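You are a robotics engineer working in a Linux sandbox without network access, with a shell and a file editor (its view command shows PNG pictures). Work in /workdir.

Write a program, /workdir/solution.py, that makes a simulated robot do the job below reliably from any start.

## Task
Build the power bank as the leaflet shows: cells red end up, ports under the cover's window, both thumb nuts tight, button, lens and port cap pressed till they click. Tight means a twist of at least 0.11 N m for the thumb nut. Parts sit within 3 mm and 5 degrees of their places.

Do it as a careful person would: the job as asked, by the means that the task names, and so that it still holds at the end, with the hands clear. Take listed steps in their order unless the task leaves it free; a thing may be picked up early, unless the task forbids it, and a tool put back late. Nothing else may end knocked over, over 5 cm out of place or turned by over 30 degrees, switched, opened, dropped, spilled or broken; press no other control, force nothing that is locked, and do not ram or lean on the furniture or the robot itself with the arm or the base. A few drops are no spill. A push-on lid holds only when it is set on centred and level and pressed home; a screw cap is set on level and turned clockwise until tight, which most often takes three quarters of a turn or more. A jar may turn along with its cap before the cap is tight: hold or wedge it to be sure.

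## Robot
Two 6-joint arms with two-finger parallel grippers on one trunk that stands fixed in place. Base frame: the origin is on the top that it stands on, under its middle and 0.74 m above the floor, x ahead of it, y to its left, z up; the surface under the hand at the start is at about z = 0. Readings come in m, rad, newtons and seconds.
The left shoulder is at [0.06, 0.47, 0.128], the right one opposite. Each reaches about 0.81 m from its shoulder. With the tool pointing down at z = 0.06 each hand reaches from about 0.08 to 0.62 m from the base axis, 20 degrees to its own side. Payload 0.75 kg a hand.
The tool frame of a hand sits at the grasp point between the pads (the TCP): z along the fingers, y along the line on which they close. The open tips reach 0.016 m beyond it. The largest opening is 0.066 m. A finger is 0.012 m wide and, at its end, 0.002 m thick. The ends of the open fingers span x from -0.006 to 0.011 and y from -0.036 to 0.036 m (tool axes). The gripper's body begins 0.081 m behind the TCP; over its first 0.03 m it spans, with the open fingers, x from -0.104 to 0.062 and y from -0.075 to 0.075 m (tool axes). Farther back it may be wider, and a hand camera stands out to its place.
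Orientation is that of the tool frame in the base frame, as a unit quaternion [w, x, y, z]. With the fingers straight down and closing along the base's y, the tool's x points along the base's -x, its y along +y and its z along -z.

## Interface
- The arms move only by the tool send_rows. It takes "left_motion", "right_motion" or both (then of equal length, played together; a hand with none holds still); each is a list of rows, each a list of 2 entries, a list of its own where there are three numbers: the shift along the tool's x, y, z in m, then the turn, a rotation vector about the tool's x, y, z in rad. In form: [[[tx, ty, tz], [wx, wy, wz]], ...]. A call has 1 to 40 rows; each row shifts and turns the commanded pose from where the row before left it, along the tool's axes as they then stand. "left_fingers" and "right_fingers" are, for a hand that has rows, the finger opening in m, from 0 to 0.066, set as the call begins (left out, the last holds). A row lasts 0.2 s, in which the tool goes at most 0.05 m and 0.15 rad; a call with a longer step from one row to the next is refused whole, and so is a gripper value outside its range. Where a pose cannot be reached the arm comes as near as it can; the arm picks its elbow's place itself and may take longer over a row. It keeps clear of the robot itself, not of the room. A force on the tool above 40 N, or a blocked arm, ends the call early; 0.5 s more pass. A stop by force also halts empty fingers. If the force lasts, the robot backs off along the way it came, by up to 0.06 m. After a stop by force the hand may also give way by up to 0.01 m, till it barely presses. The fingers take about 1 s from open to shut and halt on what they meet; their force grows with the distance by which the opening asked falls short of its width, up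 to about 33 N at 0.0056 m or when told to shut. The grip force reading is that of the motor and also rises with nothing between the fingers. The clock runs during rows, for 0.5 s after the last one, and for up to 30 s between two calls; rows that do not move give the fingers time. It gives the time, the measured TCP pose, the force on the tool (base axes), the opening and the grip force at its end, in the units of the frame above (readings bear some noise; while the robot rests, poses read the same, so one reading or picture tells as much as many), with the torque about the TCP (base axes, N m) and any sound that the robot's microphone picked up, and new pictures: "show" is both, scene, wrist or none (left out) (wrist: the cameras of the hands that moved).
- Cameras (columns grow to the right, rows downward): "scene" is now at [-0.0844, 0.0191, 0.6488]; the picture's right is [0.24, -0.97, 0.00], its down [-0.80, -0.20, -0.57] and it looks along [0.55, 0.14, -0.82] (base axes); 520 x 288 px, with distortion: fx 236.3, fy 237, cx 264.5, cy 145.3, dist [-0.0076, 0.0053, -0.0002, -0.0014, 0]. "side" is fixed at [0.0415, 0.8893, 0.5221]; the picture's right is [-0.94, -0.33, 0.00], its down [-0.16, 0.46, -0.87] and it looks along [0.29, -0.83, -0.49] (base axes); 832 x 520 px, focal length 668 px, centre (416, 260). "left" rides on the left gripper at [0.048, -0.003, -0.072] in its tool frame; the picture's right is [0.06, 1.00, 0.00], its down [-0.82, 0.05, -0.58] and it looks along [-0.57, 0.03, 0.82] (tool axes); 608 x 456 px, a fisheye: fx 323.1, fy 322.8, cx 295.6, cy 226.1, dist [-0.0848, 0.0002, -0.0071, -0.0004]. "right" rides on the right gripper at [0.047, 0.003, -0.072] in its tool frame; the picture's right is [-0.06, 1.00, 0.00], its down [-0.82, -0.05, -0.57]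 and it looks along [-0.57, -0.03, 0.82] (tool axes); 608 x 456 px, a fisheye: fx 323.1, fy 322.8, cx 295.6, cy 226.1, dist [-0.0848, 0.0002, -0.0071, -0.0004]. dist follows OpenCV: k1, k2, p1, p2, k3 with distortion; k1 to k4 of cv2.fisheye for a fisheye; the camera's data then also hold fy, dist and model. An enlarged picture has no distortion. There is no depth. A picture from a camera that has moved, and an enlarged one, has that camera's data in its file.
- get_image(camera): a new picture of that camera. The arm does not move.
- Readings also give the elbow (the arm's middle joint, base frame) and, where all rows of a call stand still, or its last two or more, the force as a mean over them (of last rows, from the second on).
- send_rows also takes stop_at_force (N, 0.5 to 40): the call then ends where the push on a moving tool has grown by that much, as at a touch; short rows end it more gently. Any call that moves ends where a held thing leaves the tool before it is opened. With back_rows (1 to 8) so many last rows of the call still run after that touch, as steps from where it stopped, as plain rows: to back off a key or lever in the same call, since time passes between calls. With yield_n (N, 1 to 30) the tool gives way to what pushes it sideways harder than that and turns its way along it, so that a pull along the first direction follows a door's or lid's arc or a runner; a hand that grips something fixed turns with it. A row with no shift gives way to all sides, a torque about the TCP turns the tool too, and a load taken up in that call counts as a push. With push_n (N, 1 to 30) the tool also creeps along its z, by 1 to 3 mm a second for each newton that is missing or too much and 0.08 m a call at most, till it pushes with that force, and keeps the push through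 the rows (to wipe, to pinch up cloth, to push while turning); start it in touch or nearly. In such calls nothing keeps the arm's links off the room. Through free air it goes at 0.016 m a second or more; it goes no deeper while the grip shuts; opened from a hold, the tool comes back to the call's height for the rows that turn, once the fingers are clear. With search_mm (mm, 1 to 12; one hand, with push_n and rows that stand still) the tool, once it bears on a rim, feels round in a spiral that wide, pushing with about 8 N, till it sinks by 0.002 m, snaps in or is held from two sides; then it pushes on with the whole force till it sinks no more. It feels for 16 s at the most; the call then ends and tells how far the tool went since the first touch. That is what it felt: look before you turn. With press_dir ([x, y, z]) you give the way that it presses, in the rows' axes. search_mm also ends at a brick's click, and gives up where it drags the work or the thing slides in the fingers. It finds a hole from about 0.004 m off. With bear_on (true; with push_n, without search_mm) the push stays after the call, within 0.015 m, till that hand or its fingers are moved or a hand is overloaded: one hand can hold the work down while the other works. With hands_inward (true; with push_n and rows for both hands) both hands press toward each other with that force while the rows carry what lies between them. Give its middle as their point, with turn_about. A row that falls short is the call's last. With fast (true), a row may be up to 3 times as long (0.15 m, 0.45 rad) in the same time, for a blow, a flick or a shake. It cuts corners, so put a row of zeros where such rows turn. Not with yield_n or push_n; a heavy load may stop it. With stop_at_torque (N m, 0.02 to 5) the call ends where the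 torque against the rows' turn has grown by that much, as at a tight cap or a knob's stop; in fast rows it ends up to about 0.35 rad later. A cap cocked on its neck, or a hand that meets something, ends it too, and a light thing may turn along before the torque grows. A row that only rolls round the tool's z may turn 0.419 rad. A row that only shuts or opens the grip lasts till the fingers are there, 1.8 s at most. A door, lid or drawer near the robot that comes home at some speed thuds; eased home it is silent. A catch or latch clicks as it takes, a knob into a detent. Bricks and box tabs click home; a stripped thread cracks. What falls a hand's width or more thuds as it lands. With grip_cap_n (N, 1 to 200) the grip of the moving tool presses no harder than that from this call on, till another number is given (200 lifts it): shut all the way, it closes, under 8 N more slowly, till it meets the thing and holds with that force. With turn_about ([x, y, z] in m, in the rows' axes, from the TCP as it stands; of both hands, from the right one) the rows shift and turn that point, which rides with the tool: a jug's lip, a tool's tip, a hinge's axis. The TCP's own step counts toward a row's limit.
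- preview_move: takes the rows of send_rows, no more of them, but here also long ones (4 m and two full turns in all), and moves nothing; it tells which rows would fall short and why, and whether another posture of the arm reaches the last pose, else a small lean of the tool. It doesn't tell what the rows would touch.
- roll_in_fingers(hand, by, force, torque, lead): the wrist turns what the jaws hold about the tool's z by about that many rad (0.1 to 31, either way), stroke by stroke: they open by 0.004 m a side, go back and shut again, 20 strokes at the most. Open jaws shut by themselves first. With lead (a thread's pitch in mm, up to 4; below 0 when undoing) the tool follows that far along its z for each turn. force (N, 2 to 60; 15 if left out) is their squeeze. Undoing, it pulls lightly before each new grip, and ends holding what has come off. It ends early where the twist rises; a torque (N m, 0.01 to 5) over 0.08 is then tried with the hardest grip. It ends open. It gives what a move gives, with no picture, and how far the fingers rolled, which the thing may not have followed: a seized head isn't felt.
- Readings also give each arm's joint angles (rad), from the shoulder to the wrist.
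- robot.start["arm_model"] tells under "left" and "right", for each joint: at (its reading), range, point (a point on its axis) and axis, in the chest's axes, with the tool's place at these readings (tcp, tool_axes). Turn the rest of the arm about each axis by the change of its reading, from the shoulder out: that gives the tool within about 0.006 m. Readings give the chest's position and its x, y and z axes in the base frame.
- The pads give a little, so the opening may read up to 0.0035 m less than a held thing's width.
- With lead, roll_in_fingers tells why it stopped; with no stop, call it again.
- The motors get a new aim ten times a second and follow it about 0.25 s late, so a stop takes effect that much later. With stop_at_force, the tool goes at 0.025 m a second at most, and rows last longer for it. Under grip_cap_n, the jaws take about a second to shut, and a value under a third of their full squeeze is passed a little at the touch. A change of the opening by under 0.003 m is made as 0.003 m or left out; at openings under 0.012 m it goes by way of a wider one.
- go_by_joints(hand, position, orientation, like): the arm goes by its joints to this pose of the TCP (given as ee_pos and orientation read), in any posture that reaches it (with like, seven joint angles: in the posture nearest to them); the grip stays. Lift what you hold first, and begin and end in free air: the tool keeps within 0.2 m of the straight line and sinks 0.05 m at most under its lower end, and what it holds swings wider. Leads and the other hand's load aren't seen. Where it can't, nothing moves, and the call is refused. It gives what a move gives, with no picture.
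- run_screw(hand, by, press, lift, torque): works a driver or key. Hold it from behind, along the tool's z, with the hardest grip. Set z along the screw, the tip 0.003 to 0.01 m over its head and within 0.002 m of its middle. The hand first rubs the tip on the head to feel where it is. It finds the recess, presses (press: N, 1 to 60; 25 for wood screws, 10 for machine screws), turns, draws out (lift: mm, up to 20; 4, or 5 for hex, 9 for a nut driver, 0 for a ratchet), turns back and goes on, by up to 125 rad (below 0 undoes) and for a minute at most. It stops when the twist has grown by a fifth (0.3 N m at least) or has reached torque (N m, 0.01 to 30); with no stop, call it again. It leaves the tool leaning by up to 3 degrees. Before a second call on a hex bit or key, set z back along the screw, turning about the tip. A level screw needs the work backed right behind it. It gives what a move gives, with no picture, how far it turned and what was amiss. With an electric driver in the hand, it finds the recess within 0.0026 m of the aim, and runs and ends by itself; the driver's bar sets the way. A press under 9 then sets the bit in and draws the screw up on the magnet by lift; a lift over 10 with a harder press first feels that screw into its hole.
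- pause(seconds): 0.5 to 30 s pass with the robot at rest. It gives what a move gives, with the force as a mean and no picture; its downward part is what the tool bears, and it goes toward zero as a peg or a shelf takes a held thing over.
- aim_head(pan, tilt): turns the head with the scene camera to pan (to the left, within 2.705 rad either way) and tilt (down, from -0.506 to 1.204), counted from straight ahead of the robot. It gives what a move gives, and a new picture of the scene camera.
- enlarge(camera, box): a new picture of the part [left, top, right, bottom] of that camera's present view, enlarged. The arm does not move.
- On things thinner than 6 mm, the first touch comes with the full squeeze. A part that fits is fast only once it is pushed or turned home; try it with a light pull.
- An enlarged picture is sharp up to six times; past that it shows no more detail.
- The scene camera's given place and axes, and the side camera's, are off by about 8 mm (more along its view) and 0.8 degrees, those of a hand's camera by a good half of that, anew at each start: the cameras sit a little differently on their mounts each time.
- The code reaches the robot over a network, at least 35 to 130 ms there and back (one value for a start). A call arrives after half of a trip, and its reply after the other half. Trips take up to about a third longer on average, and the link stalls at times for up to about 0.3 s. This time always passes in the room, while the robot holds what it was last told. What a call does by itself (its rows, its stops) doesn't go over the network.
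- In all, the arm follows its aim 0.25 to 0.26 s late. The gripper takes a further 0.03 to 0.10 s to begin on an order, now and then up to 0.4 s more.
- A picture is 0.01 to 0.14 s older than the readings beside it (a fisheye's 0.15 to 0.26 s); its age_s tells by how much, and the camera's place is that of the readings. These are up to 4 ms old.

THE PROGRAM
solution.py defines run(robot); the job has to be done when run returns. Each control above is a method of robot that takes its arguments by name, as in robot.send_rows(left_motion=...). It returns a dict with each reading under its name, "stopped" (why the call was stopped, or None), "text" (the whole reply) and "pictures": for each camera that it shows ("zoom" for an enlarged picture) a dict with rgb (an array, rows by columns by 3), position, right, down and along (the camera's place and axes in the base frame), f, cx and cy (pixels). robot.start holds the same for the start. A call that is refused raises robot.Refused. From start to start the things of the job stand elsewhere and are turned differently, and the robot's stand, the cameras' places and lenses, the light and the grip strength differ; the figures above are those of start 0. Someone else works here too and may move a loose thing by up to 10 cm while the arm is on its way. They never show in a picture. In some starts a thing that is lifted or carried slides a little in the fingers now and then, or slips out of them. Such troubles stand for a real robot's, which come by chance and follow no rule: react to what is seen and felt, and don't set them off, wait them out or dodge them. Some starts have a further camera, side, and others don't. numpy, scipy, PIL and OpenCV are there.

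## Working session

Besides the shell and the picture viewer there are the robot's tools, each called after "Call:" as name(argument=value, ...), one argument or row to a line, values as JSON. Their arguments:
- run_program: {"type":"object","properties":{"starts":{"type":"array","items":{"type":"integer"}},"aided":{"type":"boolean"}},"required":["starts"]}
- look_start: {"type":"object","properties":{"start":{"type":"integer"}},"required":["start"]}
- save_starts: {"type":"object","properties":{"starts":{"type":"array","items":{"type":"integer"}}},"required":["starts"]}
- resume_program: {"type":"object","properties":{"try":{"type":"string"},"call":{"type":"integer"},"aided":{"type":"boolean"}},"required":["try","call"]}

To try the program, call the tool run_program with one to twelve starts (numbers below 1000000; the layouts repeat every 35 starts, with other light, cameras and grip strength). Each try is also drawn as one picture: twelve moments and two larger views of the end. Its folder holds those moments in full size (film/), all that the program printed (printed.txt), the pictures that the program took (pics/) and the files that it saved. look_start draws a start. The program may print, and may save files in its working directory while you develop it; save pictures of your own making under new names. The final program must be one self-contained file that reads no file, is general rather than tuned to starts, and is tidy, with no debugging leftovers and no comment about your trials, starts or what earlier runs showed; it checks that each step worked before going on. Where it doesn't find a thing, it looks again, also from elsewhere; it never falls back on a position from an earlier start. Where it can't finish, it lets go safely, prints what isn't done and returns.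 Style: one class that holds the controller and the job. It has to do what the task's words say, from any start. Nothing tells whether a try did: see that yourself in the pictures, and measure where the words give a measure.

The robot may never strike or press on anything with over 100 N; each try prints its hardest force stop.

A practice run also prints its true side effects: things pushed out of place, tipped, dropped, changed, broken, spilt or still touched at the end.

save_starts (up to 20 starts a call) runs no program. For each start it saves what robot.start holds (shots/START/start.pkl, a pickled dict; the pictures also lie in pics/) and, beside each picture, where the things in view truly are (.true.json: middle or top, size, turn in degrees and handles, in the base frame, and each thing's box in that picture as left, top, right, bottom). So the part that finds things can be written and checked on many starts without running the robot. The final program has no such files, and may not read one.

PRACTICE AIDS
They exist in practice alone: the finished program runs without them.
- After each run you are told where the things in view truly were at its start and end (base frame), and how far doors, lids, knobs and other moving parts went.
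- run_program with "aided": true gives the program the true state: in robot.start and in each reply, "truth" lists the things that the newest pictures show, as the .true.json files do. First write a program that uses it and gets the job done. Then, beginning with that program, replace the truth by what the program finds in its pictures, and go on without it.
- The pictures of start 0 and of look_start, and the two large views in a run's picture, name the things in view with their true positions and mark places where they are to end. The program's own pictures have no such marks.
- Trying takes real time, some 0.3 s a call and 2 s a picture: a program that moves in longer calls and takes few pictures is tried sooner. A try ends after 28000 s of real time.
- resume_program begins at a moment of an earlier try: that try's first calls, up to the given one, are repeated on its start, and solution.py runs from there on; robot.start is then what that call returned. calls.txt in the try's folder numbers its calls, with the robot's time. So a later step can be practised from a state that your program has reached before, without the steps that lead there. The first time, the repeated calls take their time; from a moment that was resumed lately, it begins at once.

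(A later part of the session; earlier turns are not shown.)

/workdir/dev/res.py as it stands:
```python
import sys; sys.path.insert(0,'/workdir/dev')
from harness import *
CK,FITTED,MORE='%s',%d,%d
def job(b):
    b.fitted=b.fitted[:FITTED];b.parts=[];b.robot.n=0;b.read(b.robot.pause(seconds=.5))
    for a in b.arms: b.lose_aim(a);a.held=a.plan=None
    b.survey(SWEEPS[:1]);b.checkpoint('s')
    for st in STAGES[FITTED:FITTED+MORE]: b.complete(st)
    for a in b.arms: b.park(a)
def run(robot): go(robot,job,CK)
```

View /workdir/tmp/a.jpg

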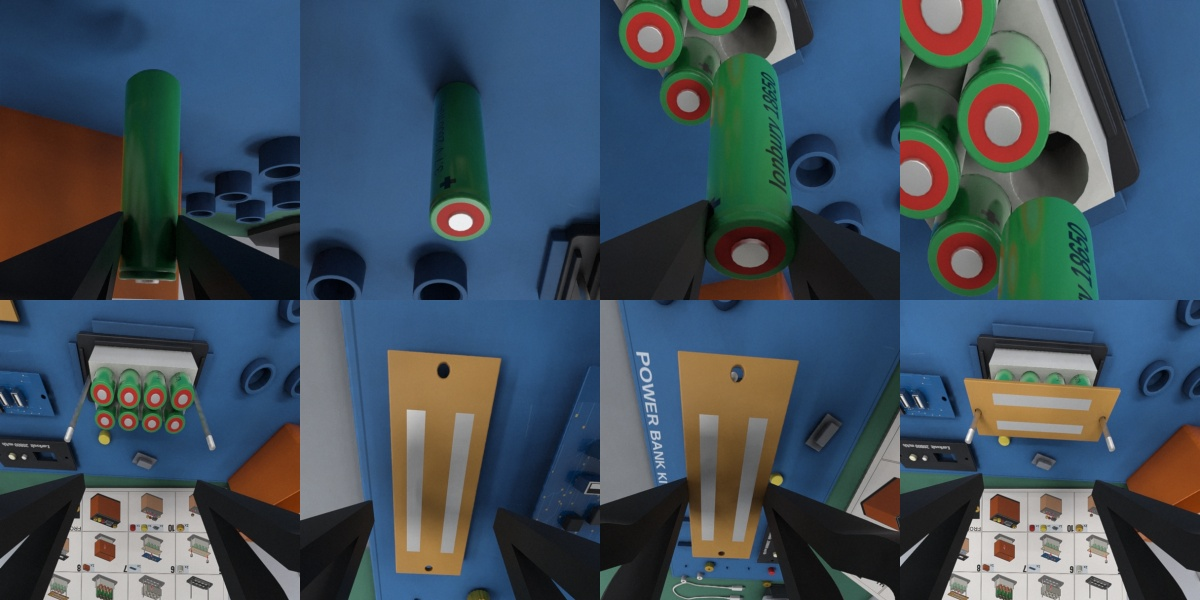

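Call:
run_program(
  starts=[4405,18266,64047,230508,417234,88515,612361,9487,745048,301914,52785,980006],
)

```text
start 4405: the program ran to its end; ended at 1765 s after 1072 calls; force stops 0; side effects: none; picture: runs/070_start4405/film.png
truly, at the start (base frame, m): cell cage middle [0.418, 0.27, 0.028], turned -90.0 degrees; cell middle [0.218, 0.469, 0.041], turned 42.0 degrees; cell middle [0.248, 0.39, 0.041], turned -90.0 degrees; cell middle [0.248, 0.34, 0.041], turned -90.0 degrees; cell middle [0.22, 0.257, 0.041], turned -13.0 degrees; cell middle [0.348, 0.479, 0.041], turned 121.0 degrees; cell middle [0.3, 0.39, 0.041], turned -90.0 degrees; cell middle [0.3, 0.34, 0.041], turned -90.0 degrees; cell middle [0.316, 0.273, 0.041], turned 43.0 degrees; contact plate middle [0.251, 0.01, 0.022], turned -90.0 degrees; spacer middle [0.32, -0.125, 0.014], turned -120.0 degrees; spacer middle [0.245, -0.12, 0.014], turned 92.0 degrees; charger board middle [0.331, 0.01, 0.026], turned -90.0 degrees; orange case middle [0.422, 0.367, 0.054], turned -171.0 degrees; top cover middle [0.418, 0.01, 0.026], turned -90.0 degrees; thumb nut middle [0.197, -0.086, 0.009], turned -88.0 degrees
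truly, at the end (base frame, m): cell cage middle [0.308, 0.17, 0.036], turned -91.0 degrees; cell middle [0.298, 0.202, 0.048], turned -57.0 degrees; cell middle [0.319, 0.159, 0.048], turned -161.0 degrees; cell middle [0.319, 0.202, 0.048], turned -117.0 degrees; cell middle [0.297, 0.138, 0.048], turned 11.0 degrees; cell middle [0.319, 0.138, 0.048], turned -1.0 degrees; cell middle [0.319, 0.181, 0.048], turned -165.0 degrees; cell middle [0.297, 0.159, 0.048], turned -101.0 degrees; cell middle [0.297, 0.18, 0.048], turned 151.0 degrees; contact plate middle [0.308, 0.17, 0.083], turned -91.0 degrees; spacer middle [0.308, 0.118, 0.091], turned -156.0 degrees; spacer middle [0.309, 0.222, 0.091], turned -106.0 degrees; charger board middle [0.308, 0.17, 0.103], turned -90.0 degrees; orange case middle [0.308, 0.17, 0.062], turned 89.0 degrees; top cover middle [0.308, 0.169, 0.113], turned -91.0 degrees; thumb nut middle [0.309, 0.222, 0.119], turned -91.0 degrees
button: it is no longer where it was seen
The power bank is built.

start 18266: the program ran to its end; ended at 1649 s after 1029 calls; force stops 0; side effects: none; picture: runs/070_start18266/film.png
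truly, at the start (base frame, m): cell cage middle [0.437, 0.27, 0.028], turned 13.0 degrees; cell middle [0.263, 0.476, 0.041], turned 44.0 degrees; cell middle [0.248, 0.39, 0.041], turned -90.0 degrees; cell middle [0.248, 0.34, 0.041], turned -90.0 degrees; cell middle [0.248, 0.29, 0.041], turned -90.0 degrees; cell middle [0.3, 0.44, 0.041], turned -90.0 degrees; cell middle [0.3, 0.39, 0.041], turned -90.0 degrees; cell middle [0.3, 0.34, 0.041], turned -90.0 degrees; cell middle [0.3, 0.29, 0.041], turned -90.0 degrees; contact plate middle [0.251, 0.01, 0.022], turned -90.0 degrees; spacer middle [0.199, -0.074, 0.006], turned 97.0 degrees; spacer middle [0.299, -0.131, 0.014], turned -139.0 degrees; charger board middle [0.331, 0.01, 0.026], turned -90.0 degrees; orange case middle [0.39, 0.358, 0.054], turned 2.0 degrees; top cover middle [0.418, 0.01, 0.026], turned -90.0 degrees; thumb nut middle [0.245, -0.126, 0.015], turned 97.0 degrees
truly, at the end (base frame, m): cell cage middle [0.308, 0.169, 0.036], turned -91.0 degrees; cell middle [0.318, 0.159, 0.048], turned -57.0 degrees; cell middle [0.297, 0.138, 0.048], turned -109.0 degrees; cell middle [0.297, 0.159, 0.048], turned -103.0 degrees; cell middle [0.318, 0.137, 0.048], turned -167.0 degrees; cell middle [0.319, 0.18, 0.048], turned -169.0 degrees; cell middle [0.319, 0.201, 0.048], turned -139.0 degrees; cell middle [0.297, 0.18, 0.048], turned -105.0 degrees; cell middle [0.298, 0.202, 0.048], turned 11.0 degrees; contact plate middle [0.308, 0.17, 0.083], turned -91.0 degrees; spacer middle [0.307, 0.118, 0.091], turned 85.0 degrees; spacer middle [0.308, 0.222, 0.091], turned 22.0 degrees; charger board middle [0.308, 0.169, 0.103], turned -91.0 degrees; orange case middle [0.308, 0.169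, 0.062], turned -91.0 degrees; top cover middle [0.307, 0.17, 0.113], turned -91.0 degrees; thumb nut middle [0.307, 0.117, 0.119], turned 5.0 degrees
spacer: it is no longer where it was seen
The power bank is built.

start 64047: the program ran to its end; ended at 1753 s after 1087 calls; force stops 0; side effects: none; picture: runs/070_start64047/film.png
truly, at the start (base frame, m): cell cage middle [0.418, 0.27, 0.028], turned -90.0 degrees; cell middle [0.224, 0.521, 0.009], turned 0.0 degrees; cell middle [0.248, 0.39, 0.041], turned -90.0 degrees; cell middle [0.248, 0.34, 0.041], turned -90.0 degrees; cell middle [0.248, 0.29, 0.041], turned -90.0 degrees; cell middle [0.3, 0.44, 0.041], turned -90.0 degrees; cell middle [0.3, 0.39, 0.041], turned -90.0 degrees; cell middle [0.3, 0.34, 0.041], turned -90.0 degrees; cell middle [0.3, 0.29, 0.041], turned -90.0 degrees; contact plate middle [0.251, 0.01, 0.022], turned -90.0 degrees; spacer middle [0.263, -0.158, 0.006], turned -32.0 degrees; spacer middle [0.25, -0.118, 0.014], turned -138.0 degrees; charger board middle [0.331, 0.01, 0.026], turned -90.0 degrees; orange case middle [0.4, 0.393, 0.054], turned 167.0 degrees; top cover middle [0.418, 0.01, 0.026], turned -90.0 degrees; thumb nut middle [0.305, -0.149, 0.008], turned 52.0 degrees
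truly, at the end (base frame, m): cell cage middle [0.308, 0.169, 0.036], turned -90.0 degrees; cell middle [0.297, 0.2, 0.048], turned 4.0 degrees; cell middle [0.318, 0.158, 0.048], turned -172.0 degrees; cell middle [0.318, 0.18, 0.048], turned -145.0 degrees; cell middle [0.297, 0.18, 0.048], turned -64.0 degrees; cell middle [0.318, 0.137, 0.048], turned 157.0 degrees; cell middle [0.297, 0.159, 0.048], turned -107.0 degrees; cell middle [0.318, 0.201, 0.048], turned -127.0 degrees; cell middle [0.297, 0.137, 0.048], turned -86.0 degrees; contact plate middle [0.308, 0.169, 0.083], turned -90.0 degrees; spacer middle [0.308, 0.117, 0.091], turned -46.0 degrees; spacer middle [0.308, 0.221, 0.091], turned 23.0 degrees; charger board middle [0.308, 0.169, 0.103], turned -90.0 degrees; orange case middle [0.308, 0.169, 0.062], turned 90.0 degrees; top cover middle [0.308, 0.17, 0.113], turned -90.0 degrees; thumb nut middle [0.308, 0.117, 0.119], turned -3.0 degrees
cell: the fingers did not close on it
The power bank is built.

start 230508: the program ran to its end; ended at 1630 s after 1171 calls; force stops 0; side effects: none; picture: runs/070_start230508/film.png
truly, at the start (base frame, m): cell cage middle [0.418, 0.27, 0.028], turned -90.0 degrees; cell middle [0.24, 0.468, 0.041], turned -42.0 degrees; cell middle [0.248, 0.39, 0.041], turned -90.0 degrees; cell middle [0.248, 0.34, 0.041], turned -90.0 degrees; cell middle [0.248, 0.29, 0.041], turned -90.0 degrees; cell middle [0.345, 0.462, 0.041], turned -35.0 degrees; cell middle [0.3, 0.39, 0.041], turned -90.0 degrees; cell middle [0.325, 0.346, 0.041], turned -49.0 degrees; cell middle [0.293, 0.26, 0.041], turned 71.0 degrees; contact plate middle [0.251, 0.01, 0.022], turned -90.0 degrees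; spacer middle [0.274, -0.16, 0.006], turned 106.0 degrees; spacer middle [0.234, -0.114, 0.014], turned 172.0 degrees; charger board middle [0.331, 0.01, 0.026], turned -90.0 degrees; orange case middle [0.413, 0.405, 0.054], turned -90.0 degrees; top cover middle [0.418, 0.01, 0.026], turned -90.0 degrees; thumb nut middle [0.333, -0.092, 0.015], turned -90.0 degrees
truly, at the end (base frame, m): cell cage middle [0.308, 0.171, 0.036], turned -90.0 degrees; cell middle [0.318, 0.16, 0.048], turned -123.0 degrees; cell middle [0.318, 0.138, 0.048], turned -175.0 degrees; cell middle [0.297, 0.139, 0.048], turned -81.0 degrees; cell middle [0.297, 0.16, 0.048], turned -85.0 degrees; cell middle [0.297, 0.181, 0.048], turned 27.0 degrees; cell middle [0.297, 0.202, 0.048], turned 101.0 degrees; cell middle [0.318, 0.182, 0.048], turned -105.0 degrees; cell middle [0.318, 0.203, 0.048], turned 57.0 degrees; contact plate middle [0.308, 0.171, 0.083], turned -90.0 degrees; spacer middle [0.308, 0.118, 0.091], turned 70.0 degrees; spacer middle [0.307, 0.223, 0.091], turned -22.0 degrees; charger board middle [0.293, 0.088, 0.062], turned -102.0 degrees; orange case middle [0.426, 0.409, 0.054], turned -84.0 degrees; top cover middle [0.418, 0.01, 0.026], turned -90.0 degrees; thumb nut middle [0.333, -0.092, 0.015], turned -90.0 degrees
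cell: it slipped out of the fingers
cell: it slipped out of the fingers
cell: it slipped out of the fingers
board: it slipped out of the fingers
board: it is not to be seen
board: it is not to be seen
board: it is not to be seen
board: it is not to be seen
Stopped: board: it is not to be seen. Not fitted: board, case, cover, thumb nut, thumb nut, button, lens, port cap

start 417234: the program ran to its end; ended at 1702 s after 1036 calls; force stops 1, the hardest at 40 N; side effects: none; picture: runs/070_start417234/film.png
truly, at the start (base frame, m): cell cage middle [0.434, 0.318, 0.028], turned -71.0 degrees; cell middle [0.221, 0.576, 0.009], turned 179.0 degrees; cell middle [0.248, 0.44, 0.041], turned -90.0 degrees; cell middle [0.219, 0.379, 0.041], turned -40.0 degrees; cell middle [0.248, 0.34, 0.041], turned -90.0 degrees; cell middle [0.36, 0.49, 0.041], turned -90.0 degrees; cell middle [0.3, 0.44, 0.041], turned -90.0 degrees; cell middle [0.3, 0.39, 0.041], turned -90.0 degrees; cell middle [0.332, 0.332, 0.041], turned -126.0 degrees; contact plate middle [0.251, 0.06, 0.022], turned -90.0 degrees; spacer middle [0.271, -0.098, 0.006], turned 0.0 degrees; spacer middle [0.233, -0.054, 0.014], turned 90.0 degrees; charger board middle [0.331, 0.06, 0.026], turned -90.0 degrees; orange case middle [0.413, 0.455, 0.054], turned -90.0 degrees; top cover middle [0.418, 0.06, 0.026], turned -90.0 degrees; thumb nut middle [0.308, -0.072, 0.015], turned -93.0 degrees
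truly, at the end (base frame, m): cell cage middle [0.309, 0.219, 0.036], turned -91.0 degrees; cell middle [0.298, 0.251, 0.048], turned 3.0 degrees; cell middle [0.319, 0.208, 0.048], turned -169.0 degrees; cell middle [0.298, 0.209, 0.048], turned -56.0 degrees; cell middle [0.298, 0.187, 0.048], turned -91.0 degrees; cell middle [0.298, 0.23, 0.048], turned -28.0 degrees; cell middle [0.319, 0.187, 0.048], turned 160.0 degrees; cell middle [0.319, 0.229, 0.048], turned -169.0 degrees; cell middle [0.319, 0.251, 0.048], turned -168.0 degrees; contact plate middle [0.308, 0.219, 0.083], turned -91.0 degrees; spacer middle [0.309, 0.271, 0.091], turned -46.0 degrees; charger board middle [0.308, 0.219, 0.103], turned -91.0 degrees; orange case middle [0.308, 0.219, 0.062], turned -91.0 degrees; top cover middle [0.309, 0.219, 0.113], turned -91.0 degrees; thumb nut middle [0.309, 0.271, 0.119], turned -98.0 degrees; thumb nut middle [0.308, 0.167, 0.119], turned -154.0 degrees
The power bank is built.

start 88515: the program ran to its end; ended at 1649 s after 1021 calls; force stops 0; side effects: none; picture: runs/070_start88515/film.png
truly, at the start (base frame, m): cell cage middle [0.456, 0.183, 0.028], turned -122.0 degrees; cell middle [0.264, 0.478, 0.041], turned 172.0 degrees; cell middle [0.248, 0.39, 0.041], turned -90.0 degrees; cell middle [0.248, 0.34, 0.041], turned -90.0 degrees; cell middle [0.248, 0.29, 0.041], turned -90.0 degrees; cell middle [0.3, 0.44, 0.041], turned -90.0 degrees; cell middle [0.3, 0.39, 0.041], turned -90.0 degrees; cell middle [0.3, 0.34, 0.041], turned -90.0 degrees; cell middle [0.3, 0.29, 0.041], turned -90.0 degrees; contact plate middle [0.251, 0.01, 0.022], turned -90.0 degrees; spacer middle [0.325, -0.149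, 0.006], turned -97.0 degrees; spacer middle [0.215, -0.084, 0.014], turned 175.0 degrees; charger board middle [0.331, 0.01, 0.026], turned -90.0 degrees; orange case middle [0.413, 0.405, 0.054], turned -90.0 degrees; top cover middle [0.418, 0.01, 0.026], turned -90.0 degrees; thumb nut middle [0.241, -0.15, 0.009], turned -64.0 degrees
truly, at the end (base frame, m): cell cage middle [0.308, 0.17, 0.036], turned -91.0 degrees; cell middle [0.319, 0.202, 0.048], turned 107.0 degrees; cell middle [0.318, 0.139, 0.048], turned 174.0 degrees; cell middle [0.319, 0.181, 0.048], turned -146.0 degrees; cell middle [0.318, 0.16, 0.048], turned -133.0 degrees; cell middle [0.296, 0.139, 0.048], turned -108.0 degrees; cell middle [0.297, 0.16, 0.048], turned -110.0 degrees; cell middle [0.298, 0.181, 0.048], turned -88.0 degrees; cell middle [0.298, 0.202, 0.048], turned 10.0 degrees; contact plate middle [0.308, 0.171, 0.083], turned -91.0 degrees; spacer middle [0.307, 0.119, 0.091], turned -147.0 degrees; spacer middle [0.309, 0.223, 0.091], turned -9.0 degrees; charger board middle [0.308, 0.17, 0.103], turned -91.0 degrees; orange case middle [0.308, 0.171, 0.062], turned -91.0 degrees; top cover middle [0.308, 0.171, 0.113], turned -91.0 degrees; thumb nut middle [0.307, 0.118, 0.119], turned -132.0 degrees
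The power bank is built.

start 612361: the program ran to its end; ended at 1747 s after 1056 calls; force stops 0; side effects: none; picture: runs/070_start612361/film.png
truly, at the start (base frame, m): cell cage middle [0.454, 0.25, 0.028], turned 118.0 degrees; cell middle [0.229, 0.468, 0.041], turned -143.0 degrees; cell middle [0.248, 0.39, 0.041], turned -90.0 degrees; cell middle [0.248, 0.34, 0.041], turned -90.0 degrees; cell middle [0.248, 0.29, 0.041], turned -90.0 degrees; cell middle [0.3, 0.44, 0.041], turned -90.0 degrees; cell middle [0.3, 0.39, 0.041], turned -90.0 degrees; cell middle [0.3, 0.34, 0.041], turned -90.0 degrees; cell middle [0.3, 0.29, 0.041], turned -90.0 degrees; contact plate middle [0.251, 0.01, 0.022], turned -90.0 degrees; spacer middle [0.212, -0.12, 0.014], turned 58.0 degrees; spacer middle [0.26, -0.106, 0.014], turned -40.0 degrees; charger board middle [0.331, 0.01, 0.026], turned -90.0 degrees; orange case middle [0.413, 0.405, 0.054], turned -90.0 degrees; top cover middle [0.418, 0.01, 0.026], turned -90.0 degrees; thumb nut middle [0.308, -0.15, 0.007], turned -61.0 degrees
truly, at the end (base frame, m): cell cage middle [0.308, 0.17, 0.036], turned -90.0 degrees; cell middle [0.318, 0.138, 0.048], turned 97.0 degrees; cell middle [0.297, 0.139, 0.048], turned -106.0 degrees; cell middle [0.297, 0.16, 0.048], turned -101.0 degrees; cell middle [0.298, 0.181, 0.048], turned 3.0 degrees; cell middle [0.319, 0.181, 0.048], turned -173.0 degrees; cell middle [0.319, 0.16, 0.048], turned -167.0 degrees; cell middle [0.319, 0.202, 0.048], turned -114.0 degrees; cell middle [0.297, 0.202, 0.048], turned 10.0 degrees; contact plate middle [0.308, 0.17, 0.083], turned -91.0 degrees; spacer middle [0.307, 0.118, 0.091],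 turned 41.0 degrees; spacer middle [0.308, 0.222, 0.091], turned 108.0 degrees; charger board middle [0.308, 0.17, 0.103], turned -91.0 degrees; orange case middle [0.308, 0.17, 0.062], turned -91.0 degrees; top cover middle [0.308, 0.17, 0.113], turned -91.0 degrees; thumb nut middle [0.307, 0.118, 0.119], turned -61.0 degrees
case: the fingers did not close on it
The power bank is built.

start 9487: the program ran to its end; ended at 1647 s after 985 calls; force stops 0; side effects: none; picture: runs/070_start9487/film.png
truly, at the start (base frame, m): cell cage middle [0.404, 0.213, 0.028], turned 177.0 degrees; cell middle [0.248, 0.44, 0.041], turned -90.0 degrees; cell middle [0.248, 0.39, 0.041], turned -90.0 degrees; cell middle [0.248, 0.34, 0.041], turned -90.0 degrees; cell middle [0.248, 0.29, 0.041], turned -90.0 degrees; cell middle [0.3, 0.44, 0.041], turned -90.0 degrees; cell middle [0.3, 0.39, 0.041], turned -90.0 degrees; cell middle [0.3, 0.34, 0.041], turned -90.0 degrees; cell middle [0.342, 0.291, 0.041], turned 179.0 degrees; contact plate middle [0.251, 0.01, 0.022], turned -90.0 degrees; spacer middle [0.29, -0.136, 0.014], turned 154.0 degrees; spacer middle [0.212, -0.114, 0.014], turned 161.0 degrees; charger board middle [0.331, 0.01, 0.026], turned -90.0 degrees; orange case middle [0.451, 0.405, 0.054], turned 107.0 degrees; top cover middle [0.418, 0.01, 0.026], turned -90.0 degrees; thumb nut middle [0.209, -0.076, 0.015], turned -87.0 degrees
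truly, at the end (base frame, m): cell cage middle [0.307, 0.17, 0.036], turned 90.0 degrees; cell middle [0.297, 0.202, 0.048], turned -26.0 degrees; cell middle [0.297, 0.139, 0.048], turned -102.0 degrees; cell middle [0.296, 0.16, 0.048], turned -101.0 degrees; cell middle [0.318, 0.16, 0.048], turned -140.0 degrees; cell middle [0.318, 0.181, 0.048], turned -170.0 degrees; cell middle [0.318, 0.138, 0.048], turned 166.0 degrees; cell middle [0.297, 0.181, 0.048], turned -87.0 degrees; cell middle [0.318, 0.202, 0.048], turned 150.0 degrees; contact plate middle [0.307, 0.17, 0.083], turned -90.0 degrees; spacer middle [0.307, 0.118, 0.091], turned 169.0 degrees; spacer middle [0.308, 0.222, 0.091], turned -33.0 degrees; charger board middle [0.307, 0.17, 0.103], turned -90.0 degrees; orange case middle [0.307, 0.17, 0.062], turned 90.0 degrees; top cover middle [0.308, 0.17, 0.113], turned -90.0 degrees; thumb nut middle [0.308, 0.222, 0.119], turned -120.0 degrees
The power bank is built.

start 745048: the program ran to its end; ended at 1637 s after 990 calls; force stops 0; side effects: none; picture: runs/070_start745048/film.png
truly, at the start (base frame, m): cell cage middle [0.418, 0.32, 0.028], turned -90.0 degrees; cell middle [0.248, 0.49, 0.041], turned -90.0 degrees; cell middle [0.248, 0.44, 0.041], turned -90.0 degrees; cell middle [0.248, 0.39, 0.041], turned -90.0 degrees; cell middle [0.248, 0.34, 0.041], turned -90.0 degrees; cell middle [0.3, 0.49, 0.041], turned -90.0 degrees; cell middle [0.3, 0.44, 0.041], turned -90.0 degrees; cell middle [0.3, 0.39, 0.041], turned -90.0 degrees; cell middle [0.297, 0.304, 0.041], turned 79.0 degrees; contact plate middle [0.251, 0.06, 0.022], turned -90.0 degrees; spacer middle [0.337, -0.098, 0.006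], turned -16.0 degrees; spacer middle [0.329, -0.053, 0.014], turned -91.0 degrees; charger board middle [0.331, 0.06, 0.026], turned -90.0 degrees; orange case middle [0.413, 0.455, 0.054], turned -90.0 degrees; top cover middle [0.418, 0.06, 0.026], turned -90.0 degrees; thumb nut middle [0.264, -0.077, 0.015], turned 41.0 degrees
truly, at the end (base frame, m): cell cage middle [0.308, 0.22, 0.036], turned -91.0 degrees; cell middle [0.318, 0.209, 0.048], turned 168.0 degrees; cell middle [0.32, 0.251, 0.048], turned -144.0 degrees; cell middle [0.318, 0.188, 0.048], turned 168.0 degrees; cell middle [0.297, 0.21, 0.048], turned -104.0 degrees; cell middle [0.319, 0.23, 0.048], turned 166.0 degrees; cell middle [0.297, 0.231, 0.048], turned -105.0 degrees; cell middle [0.297, 0.188, 0.048], turned -113.0 degrees; cell middle [0.298, 0.251, 0.048], turned 178.0 degrees; contact plate middle [0.308, 0.22, 0.083], turned -91.0 degrees; spacer middle [0.307, 0.168, 0.091], turned -57.0 degrees; spacer middle [0.309, 0.272, 0.091], turned 108.0 degrees; charger board middle [0.308, 0.219, 0.103], turned -91.0 degrees; orange case middle [0.308, 0.22, 0.062], turned -91.0 degrees; top cover middle [0.307, 0.219, 0.113], turned -91.0 degrees; thumb nut middle [0.309, 0.272, 0.119], turned 28.0 degrees
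The power bank is built.

start 301914: the program ran to its end; ended at 1730 s after 1100 calls; force stops 0; side effects: none; picture: runs/070_start301914/film.png
truly, at the start (base frame, m): cell cage middle [0.418, 0.27, 0.028], turned -90.0 degrees; cell middle [0.248, 0.44, 0.041], turned -90.0 degrees; cell middle [0.248, 0.39, 0.041], turned -90.0 degrees; cell middle [0.214, 0.327, 0.041], turned 3.0 degrees; cell middle [0.224, 0.279, 0.041], turned -63.0 degrees; cell middle [0.3, 0.44, 0.041], turned -90.0 degrees; cell middle [0.3, 0.39, 0.041], turned -90.0 degrees; cell middle [0.3, 0.34, 0.041], turned -90.0 degrees; cell middle [0.289, 0.271, 0.041], turned 90.0 degrees; contact plate middle [0.251, 0.01, 0.022], turned -90.0 degrees; spacer middle [0.337, -0.085, 0.014], turned 3.0 degrees; spacer middle [0.226, -0.148, 0.006], turned -120.0 degrees; charger board middle [0.331, 0.01, 0.026], turned -90.0 degrees; orange case middle [0.413, 0.405, 0.054], turned -90.0 degrees; top cover middle [0.418, 0.01, 0.026], turned -90.0 degrees; thumb nut middle [0.297, -0.135, 0.015], turned -8.0 degrees
truly, at the end (base frame, m): cell cage middle [0.309, 0.169, 0.036], turned -90.0 degrees; cell middle [0.298, 0.158, 0.048], turned -123.0 degrees; cell middle [0.319, 0.179, 0.048], turned -145.0 degrees; cell middle [0.298, 0.136, 0.048], turned 12.0 degrees; cell middle [0.298, 0.18, 0.048], turned 40.0 degrees; cell middle [0.319, 0.158, 0.048], turned -168.0 degrees; cell middle [0.299, 0.201, 0.048], turned -3.0 degrees; cell middle [0.319, 0.137, 0.048], turned -179.0 degrees; cell middle [0.32, 0.2, 0.048], turned 73.0 degrees; contact plate middle [0.309, 0.169, 0.083], turned -90.0 degrees; spacer middle [0.309, 0.221, 0.091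], turned -158.0 degrees; spacer middle [0.309, 0.117, 0.091], turned -159.0 degrees; charger board middle [0.309, 0.168, 0.103], turned -90.0 degrees; orange case middle [0.309, 0.169, 0.062], turned -90.0 degrees; top cover middle [0.309, 0.168, 0.113], turned -90.0 degrees; thumb nut middle [0.309, 0.117, 0.119], turned -1.0 degrees
cell: it slipped out of the fingers
button: it is no longer where it was seen
The power bank is built.

start 52785: the program ran to its end; ended at 1562 s after 1069 calls; force stops 0; side effects: none; picture: runs/070_start52785/film.png
truly, at the start (base frame, m): cell cage middle [0.418, 0.27, 0.028], turned -90.0 degrees; cell middle [0.215, 0.432, 0.041], turned 95.0 degrees; cell middle [0.248, 0.39, 0.041], turned -90.0 degrees; cell middle [0.248, 0.34, 0.041], turned -90.0 degrees; cell middle [0.285, 0.263, 0.041], turned -109.0 degrees; cell middle [0.3, 0.44, 0.041], turned -90.0 degrees; cell middle [0.3, 0.39, 0.041], turned -90.0 degrees; cell middle [0.3, 0.34, 0.041], turned -90.0 degrees; cell middle [0.329, 0.26, 0.041], turned 176.0 degrees; contact plate middle [0.251, 0.01, 0.022], turned -90.0 degrees; spacer middle [0.225, -0.074, 0.014], turned -112.0 degrees; spacer middle [0.209, -0.115, 0.014], turned 72.0 degrees; charger board middle [0.331, 0.01, 0.026], turned -90.0 degrees; orange case middle [0.413, 0.405, 0.054], turned -90.0 degrees; top cover middle [0.418, 0.01, 0.026], turned -90.0 degrees; thumb nut middle [0.305, -0.127, 0.015], turned 5.0 degrees
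truly, at the end (base frame, m): cell cage middle [0.308, 0.169, 0.036], turned -90.0 degrees; cell middle [0.318, 0.137, 0.048], turned -12.0 degrees; cell middle [0.319, 0.158, 0.048], turned -155.0 degrees; cell middle [0.319, 0.179, 0.048], turned -148.0 degrees; cell middle [0.298, 0.179, 0.048], turned -90.0 degrees; cell middle [0.297, 0.157, 0.048], turned -122.0 degrees; cell middle [0.319, 0.2, 0.048], turned -140.0 degrees; cell middle [0.297, 0.137, 0.048], turned -88.0 degrees; cell middle [0.298, 0.2, 0.048], turned -54.0 degrees; contact plate middle [0.308, 0.169, 0.083], turned -90.0 degrees; spacer middle [0.309, 0.221, 0.091], turned -21.0 degrees; spacer middle [0.308, 0.117, 0.091], turned 68.0 degrees; charger board middle [0.308, 0.168, 0.103], turned -90.0 degrees; orange case middle [0.308, 0.169, 0.062], turned -90.0 degrees; top cover middle [0.307, 0.169, 0.113], turned -90.0 degrees; thumb nut middle [0.308, 0.221, 0.119], turned -69.0 degrees
thumb nut: it is not to be seen
thumb nut: it is not to be seen
thumb nut: it is not to be seen
thumb nut: it is not to be seen
thumb nut: it is not to be seen
Stopped: thumb nut: it is not to be seen. Not fitted: thumb nut, button, lens, port cap

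start 980006: the program ran to its end; ended at 1626 s after 1026 calls; force stops 0; side effects: none; picture: runs/070_start980006/film.png
truly, at the start (base frame, m): cell cage middle [0.418, 0.27, 0.028], turned -90.0 degrees; cell middle [0.239, 0.469, 0.041], turned -2.0 degrees; cell middle [0.248, 0.39, 0.041], turned -90.0 degrees; cell middle [0.248, 0.34, 0.041], turned -90.0 degrees; cell middle [0.278, 0.305, 0.041], turned -134.0 degrees; cell middle [0.337, 0.469, 0.041], turned 103.0 degrees; cell middle [0.3, 0.39, 0.041], turned -90.0 degrees; cell middle [0.3, 0.34, 0.041], turned -90.0 degrees; cell middle [0.328, 0.28, 0.041], turned 5.0 degrees; contact plate middle [0.251, 0.01, 0.022], turned -90.0 degrees; spacer middle [0.232, -0.115, 0.014], turned -130.0 degrees; spacer middle [0.327, -0.103, 0.014], turned 163.0 degrees; charger board middle [0.331, 0.01, 0.026], turned -90.0 degrees; orange case middle [0.413, 0.405, 0.054], turned -90.0 degrees; top cover middle [0.418, 0.01, 0.026], turned -90.0 degrees; thumb nut middle [0.293, -0.136, 0.015], turned -106.0 degrees
truly, at the end (base frame, m): cell cage middle [0.308, 0.169, 0.036], turned -91.0 degrees; cell middle [0.298, 0.201, 0.048], turned 47.0 degrees; cell middle [0.318, 0.137, 0.048], turned 168.0 degrees; cell middle [0.319, 0.201, 0.048], turned -119.0 degrees; cell middle [0.298, 0.179, 0.048], turned -131.0 degrees; cell middle [0.297, 0.138, 0.048], turned 74.0 degrees; cell middle [0.318, 0.159, 0.048], turned -160.0 degrees; cell middle [0.298, 0.159, 0.048], turned -101.0 degrees; cell middle [0.319, 0.18, 0.048], turned -57.0 degrees; contact plate middle [0.308, 0.17, 0.083], turned -90.0 degrees; spacer middle [0.309, 0.221, 0.091], turned 33.0 degrees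; spacer middle [0.308, 0.118, 0.091], turned 155.0 degrees; charger board middle [0.308, 0.17, 0.103], turned -90.0 degrees; orange case middle [0.308, 0.169, 0.062], turned -91.0 degrees; top cover middle [0.308, 0.17, 0.113], turned -91.0 degrees; thumb nut middle [0.309, 0.221, 0.119], turned -94.0 degrees
The power bank is built.
```

View /workdir/runs/070_start52785/film.png

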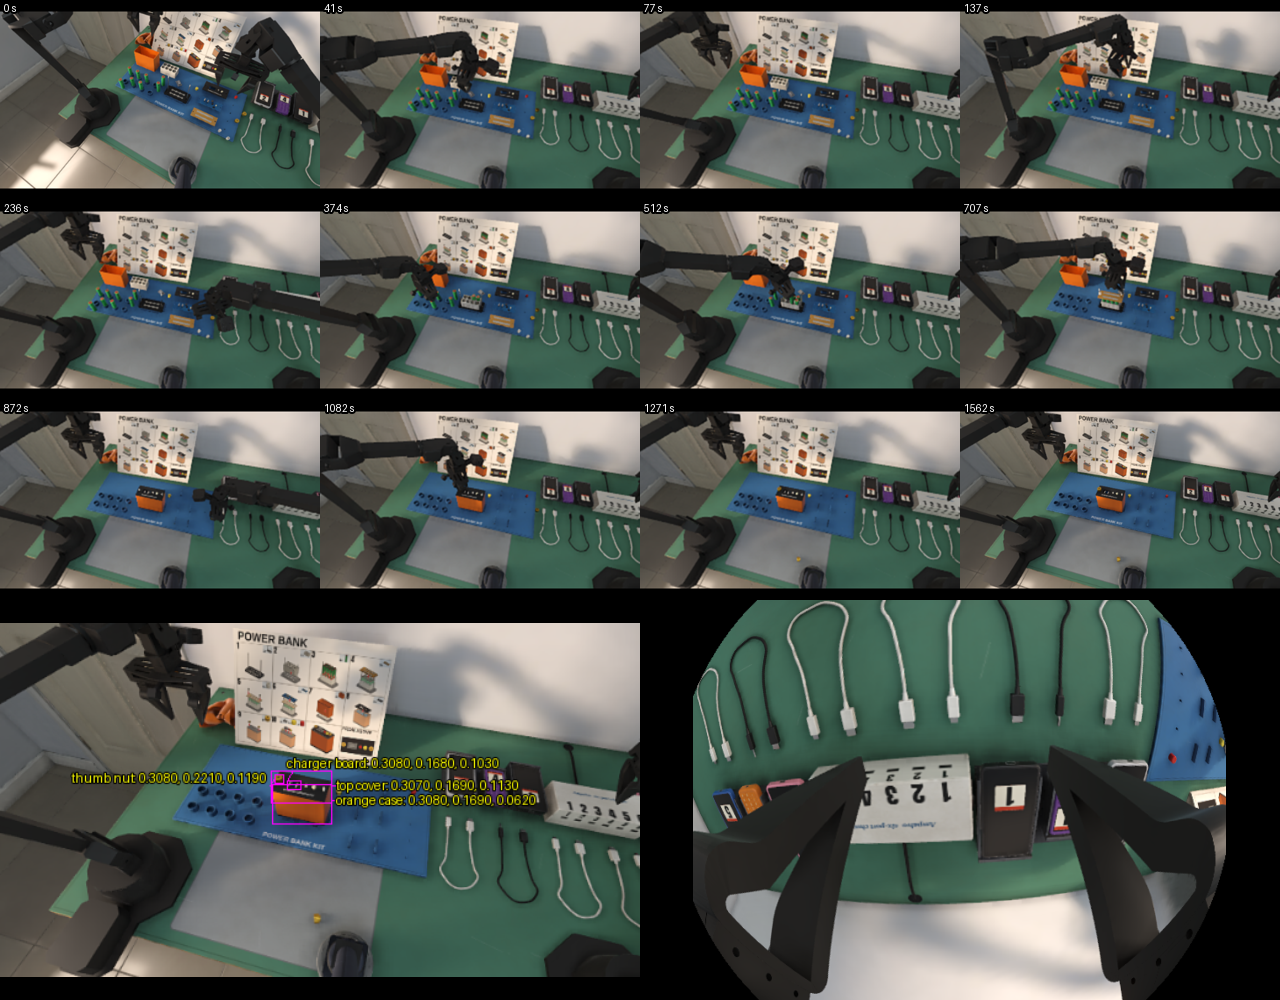

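View /workdir/runs/070_start230508/film.png

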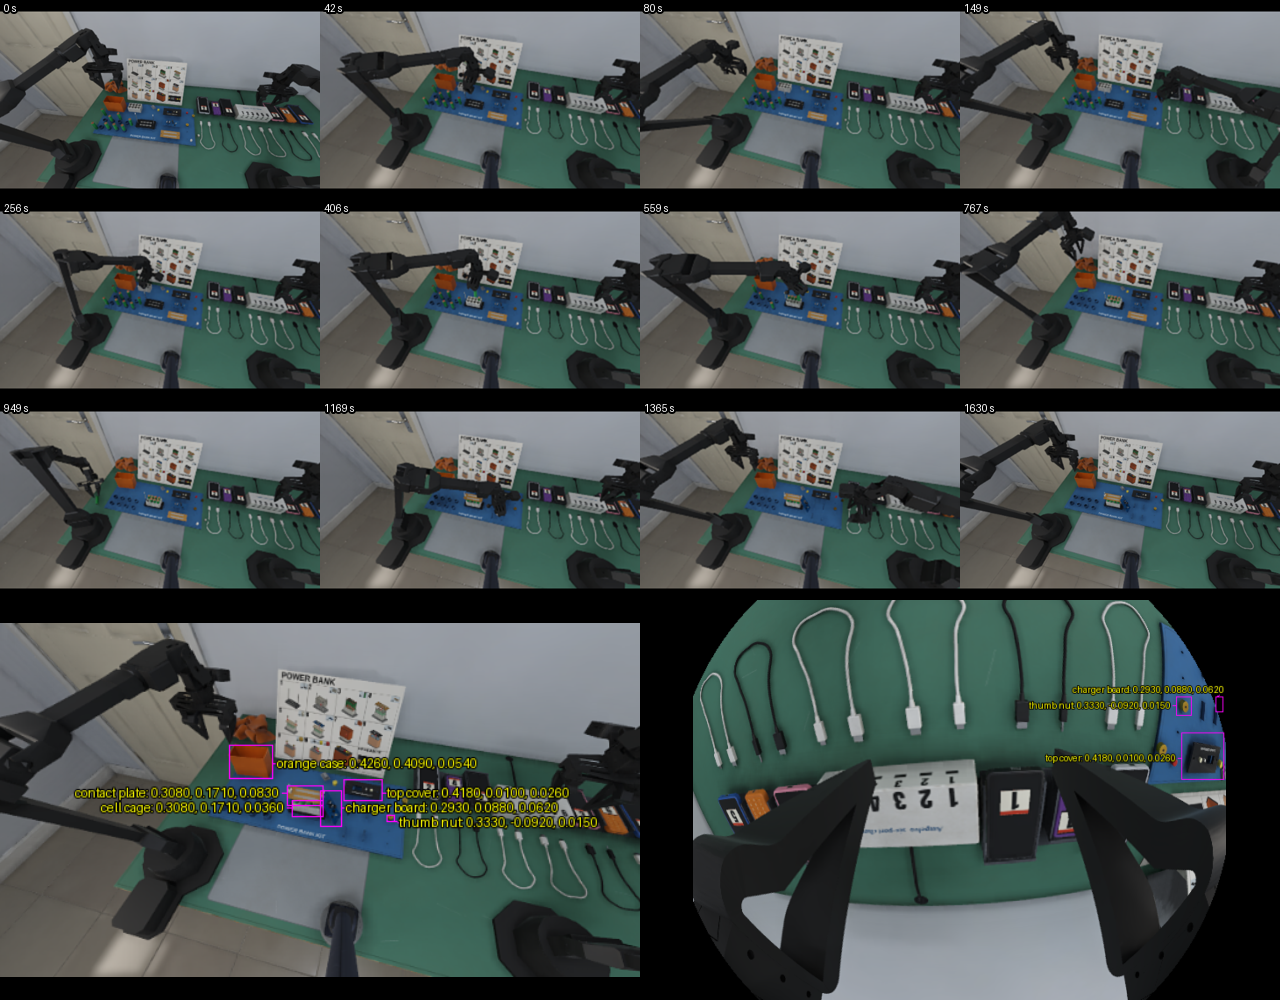

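```bash
cd /workdir; cat dev/replay.py; cat dev/off.py; cat dev/mkres.sh; cat dev/t60.py
```

```text
"""replay.py FILE RUN START: feeds a recorded try to a final file and compares its calls."""
import sys,glob,json,pickle,importlib.util
sys.path.insert(0,'/workdir/dev')
from harness import Un,np
from PIL import Image
spec=importlib.util.spec_from_file_location('fin',sys.argv[1]);fin=importlib.util.module_from_spec(spec);spec.loader.exec_module(fin)
run=f'/workdir/runs/{sys.argv[2]}';calls=Un(open(run+'/dev.pkl','rb')).load()['calls']
pics=sorted(glob.glob(run+'/pics/*.png'),key=lambda p:int(p.split('/')[-1].split('_')[0]));pics=[p for p in pics if '/000_' not in p]
class R:
    class Refused(Exception): pass
    def __init__(s): s.start=pickle.load(open(f'/workdir/shots/{sys.argv[3]}/start.pkl','rb'));s.i=0;s.p=0;s.worst=0
    def __getattr__(s,name):
        def call(**k):
            n,nm,kk,r=calls[s.i];s.i+=1
            assert nm==name and set(k)==set(kk),(n,nm,name,k.keys(),kk.keys())
            for a in k:
                if isinstance(k[a],str): assert k[a]==kk[a]
                else:
                    assert np.shape(k[a])==np.shape(kk[a]),(n,a)
                    d=np.abs(np.subtract(k[a],kk[a])).max()
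                    if d>max(3*s.worst,1e-7): print(n,name,a,d)
                    s.worst=max(s.worst,d)
            r=dict(r)
            if name in('get_image','enlarge','aim_head'):
                f=pics[s.p];s.p+=1;d=json.load(open(f[:-3]+'json'));d['rgb']=np.array(Image.open(f).convert('RGB'))
                r['pictures']={f[:-4].split('_')[-1]:d}
            return r
        return call
r=R()
try: fin.run(r)
finally: print('calls',r.i,'of',len(calls),'worst',r.worst)
import sys,glob,json,pickle,os,time;sys.path.insert(0,'/workdir/dev')
from main import *
from harness import Un,KINDS
from mont import mont
np.set_printoptions(precision=2,suppress=True,linewidth=200)
class Run:
    def __init__(s,d):
        s.d=d=d if '/' in d else sorted(glob.glob('/workdir/runs/'+d))[-1];s.__dict__.update(Un(open(d+'/dev.pkl','rb')).load());s.b=PowerBankBuilder.__new__(PowerBankBuilder);s.b.strokes=0;s.b.leaflet=frame((.505,.15,0));s.arm={a.name:a for a in s.arms};s.look={l['n']:l for l in s.looks}
        fs=sorted(glob.glob(d+'/pics/*.png'),key=lambda f:int(os.path.basename(f).split('_')[0]));ns=[c[0] for c in s.calls if c[1] in('get_image','enlarge','aim_head')];s.files=dict(zip(ns[::-1],fs[::-1]))
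        s.start=int(d.split('start')[-1].split('_')[0])
    def pic(s,n):
        f=s.files[n];p=json.load(open(f[:-4]+'.json'));p['rgb']=cv2.imread(f)[...,::-1].copy();return p
    def view(s,n,final=True):
        l=s.look[n];a=s.arm[l['arm']];m=s.b.mount(a);pose=s.b.tool(a,l['q'])@m if final else l['pose']
        for q,c,_ in a.sightings:
            if final and np.allclose(q,l['q']): pose=c
        v=make_view(s.pic(n),pose,[carried(inverse(m),c) for c in finger_points(l['width'])]);v.centre=l['centre'];v.n=n;v.tool=pose@inverse(m);return v
    def truth(s):
        th=json.load(open(f'/workdir/shots/{s.start%35}/pics/000_scene.true.json'))['things']
        o=[x for x in th if x['name']=='contact plate'][0]['centre'][1]-.01
        for x in th: x['centre'][1]-=o
        return th
def draw(v,model=None,pose=None,scale=1,im=None,col=(255,0,255),mask=False):
    if im is None: im=cv2.resize(v.rgb[...,::-1],None,fx=scale,fy=scale,interpolation=cv2.INTER_CUBIC)
    if mask:
        for c in cv2.findContours(v.clear,cv2.RETR_LIST,cv2.CHAIN_APPROX_NONE)[0]: cv2.polylines(im,[(c*scale).astype(np.int32)],True,(0,255,255),1)
    if model is not None:
        e,p,n=edges_in(v,model,np.eye(4) if pose is None else pose)
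        for q in p: cv2.circle(im,tuple(np.round(((q+.5)*scale-.5)*8).astype(int)),8,col,-1,cv2.LINE_AA,3)
    return im
def plan_view(v,z,lo,hi,g):
    p=grid(lo,hi,g,z);return (*mosaic(v if isinstance(v,list) else [v],p),p)
def ortho(v,c,z,w,h,grain,gain=1):
    im,ok,_=plan_view(v,z,(c[0]-w/2,c[1]-h/2),(c[0]+w/2,c[1]+h/2),grain);return np.clip(im[::-1,::-1,::-1]*gain*(.5+.5*ok[::-1,::-1,None]),0,255).astype(np.uint8)

def recal(r,ns=None):
    for a in r.arms:
        ls=[l for l in r.looks if l['arm']==a.name and l['box'] is None];vs=[r.view(l['n']) for l in ls];a.sightings=[]
        for l,v in zip(ls,vs):
            a.q=l['q'];r.b.look=lambda arm:v;r.b.sight_mat(a,np.eye(18)*1e-9)
        r.b.solve_calibration(a);r.b.solve_calibration(a)
        print(a.name,len(a.sightings),np.array([gap(r.b.tool(a,q)@r.b.mount(a),cam) for q,cam,w in a.sightings]).std(0)*1000);a.sightings=[]

class Final:
    """A final-file run's pictures, with the calibration of a dev run on the same start."""
    def __init__(s,d,dev):
        s.r=Run(dev);s.b=s.r.b;s.d=d='/workdir/runs/'+d
        s.calls={int(l.split()[0]):l.split()[-1] for l in open(d+'/calls.txt')}
        ns=[n for n,c in s.calls.items() if c in('get_image','enlarge','aim_head')]
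        fs=sorted(glob.glob(d+'/pics/*.png'),key=lambda f:int(os.path.basename(f).split('_')[0]));s.files=dict(zip(ns[::-1],fs[::-1]))
    def pic(s,n):
        f=s.files[n];p=json.load(open(f[:-4]+'.json'));p['rgb']=cv2.imread(f)[...,::-1].copy();return p
    def view(s,n,width=.066):
        w=max(k for k in s.files if k<=n and s.calls[k]=='get_image');a=s.r.arm[s.files[w][:-4].split('_')[-1]];m=s.b.mount(a)
        q=joints_for(a.side,given_pose(s.pic(w))@inverse(a.mount))
        v=make_view(s.pic(n),s.b.tool(a,q)@m,[carried(inverse(m),c) for c in finger_points(width)]);v.n=n
        if n!=w: v.centre+=.5*v.focal/323
        return v
    def wides(s,a,b): return [s.view(n) for n in sorted(s.files) if a<=n<=b and s.calls[n]=='get_image' and s.calls.get(n+1)!='enlarge']
#!/bin/bash
# mkres.sh RUN CK FITTED MORE
cd /workdir; python3 dev/build.py; python3 -c "print(open('dev/res.py').read()%('/workdir/runs/$1/ck_$2.pkl',$3,$4))" > solution.py
from off import *
n,d=Un(open(f'/workdir/runs/{sys.argv[1]}/ck_{sys.argv[2]}.pkl','rb')).load();b=PowerBankBuilder.__new__(PowerBankBuilder);b.__dict__.update(d);b.note=print
kind=[k for k in KINDS.values() if k.name.startswith(sys.argv[3])][0]
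st=[s for s in STAGES if s.kind is kind][0];p=[p for p in b.parts if p.kind is st.kind][0];print(1000*p.pose[:3,3],p.pose[:3,:3])
ob=b.obstacles(p.pose,[p]);out=[]
for a in b.arms:
 for g in p.kind.grips:
  for each in p.pose@p.kind.alike:
    T=each@g.pose
    if b.reaches(a,T):
        q=b.joints(a,T)+a.calibration[:6];w=g.width+2*GAPE;c=carried(T,np.vstack([*finger_points(w),HAND_CORNERS]))
        out.append((1000*b.room(a,T,g.width,GAPE,ob),a.side,180-tilt_of(T)/DEG,yaw_of(each)/DEG,b.reaches(a,shifted(T,z=.04)),1000*(c[:,2]-floor_under(c)).min(),1000*before_leaflet(b.leaflet,c).min(),1000*hand_distance(carried(inverse(T),ob),g.width,w).min(),1000*hand_distance(carried(inverse(T),ob),g.width,w-.004).min(),*q))
print('room side lean yaw up floor leaflet hand hand3 q')
for o in sorted(out)[::-1][:10]: print(np.array(o))
t=time.time()
try: pl=b.plan(st,0);print(pl.arm.name,pl.part.kind.name,pl.rating*1000,pl.start[:3,3],pl.end[:3,3],time.time()-t)
except Mishap as m: print(m)
```

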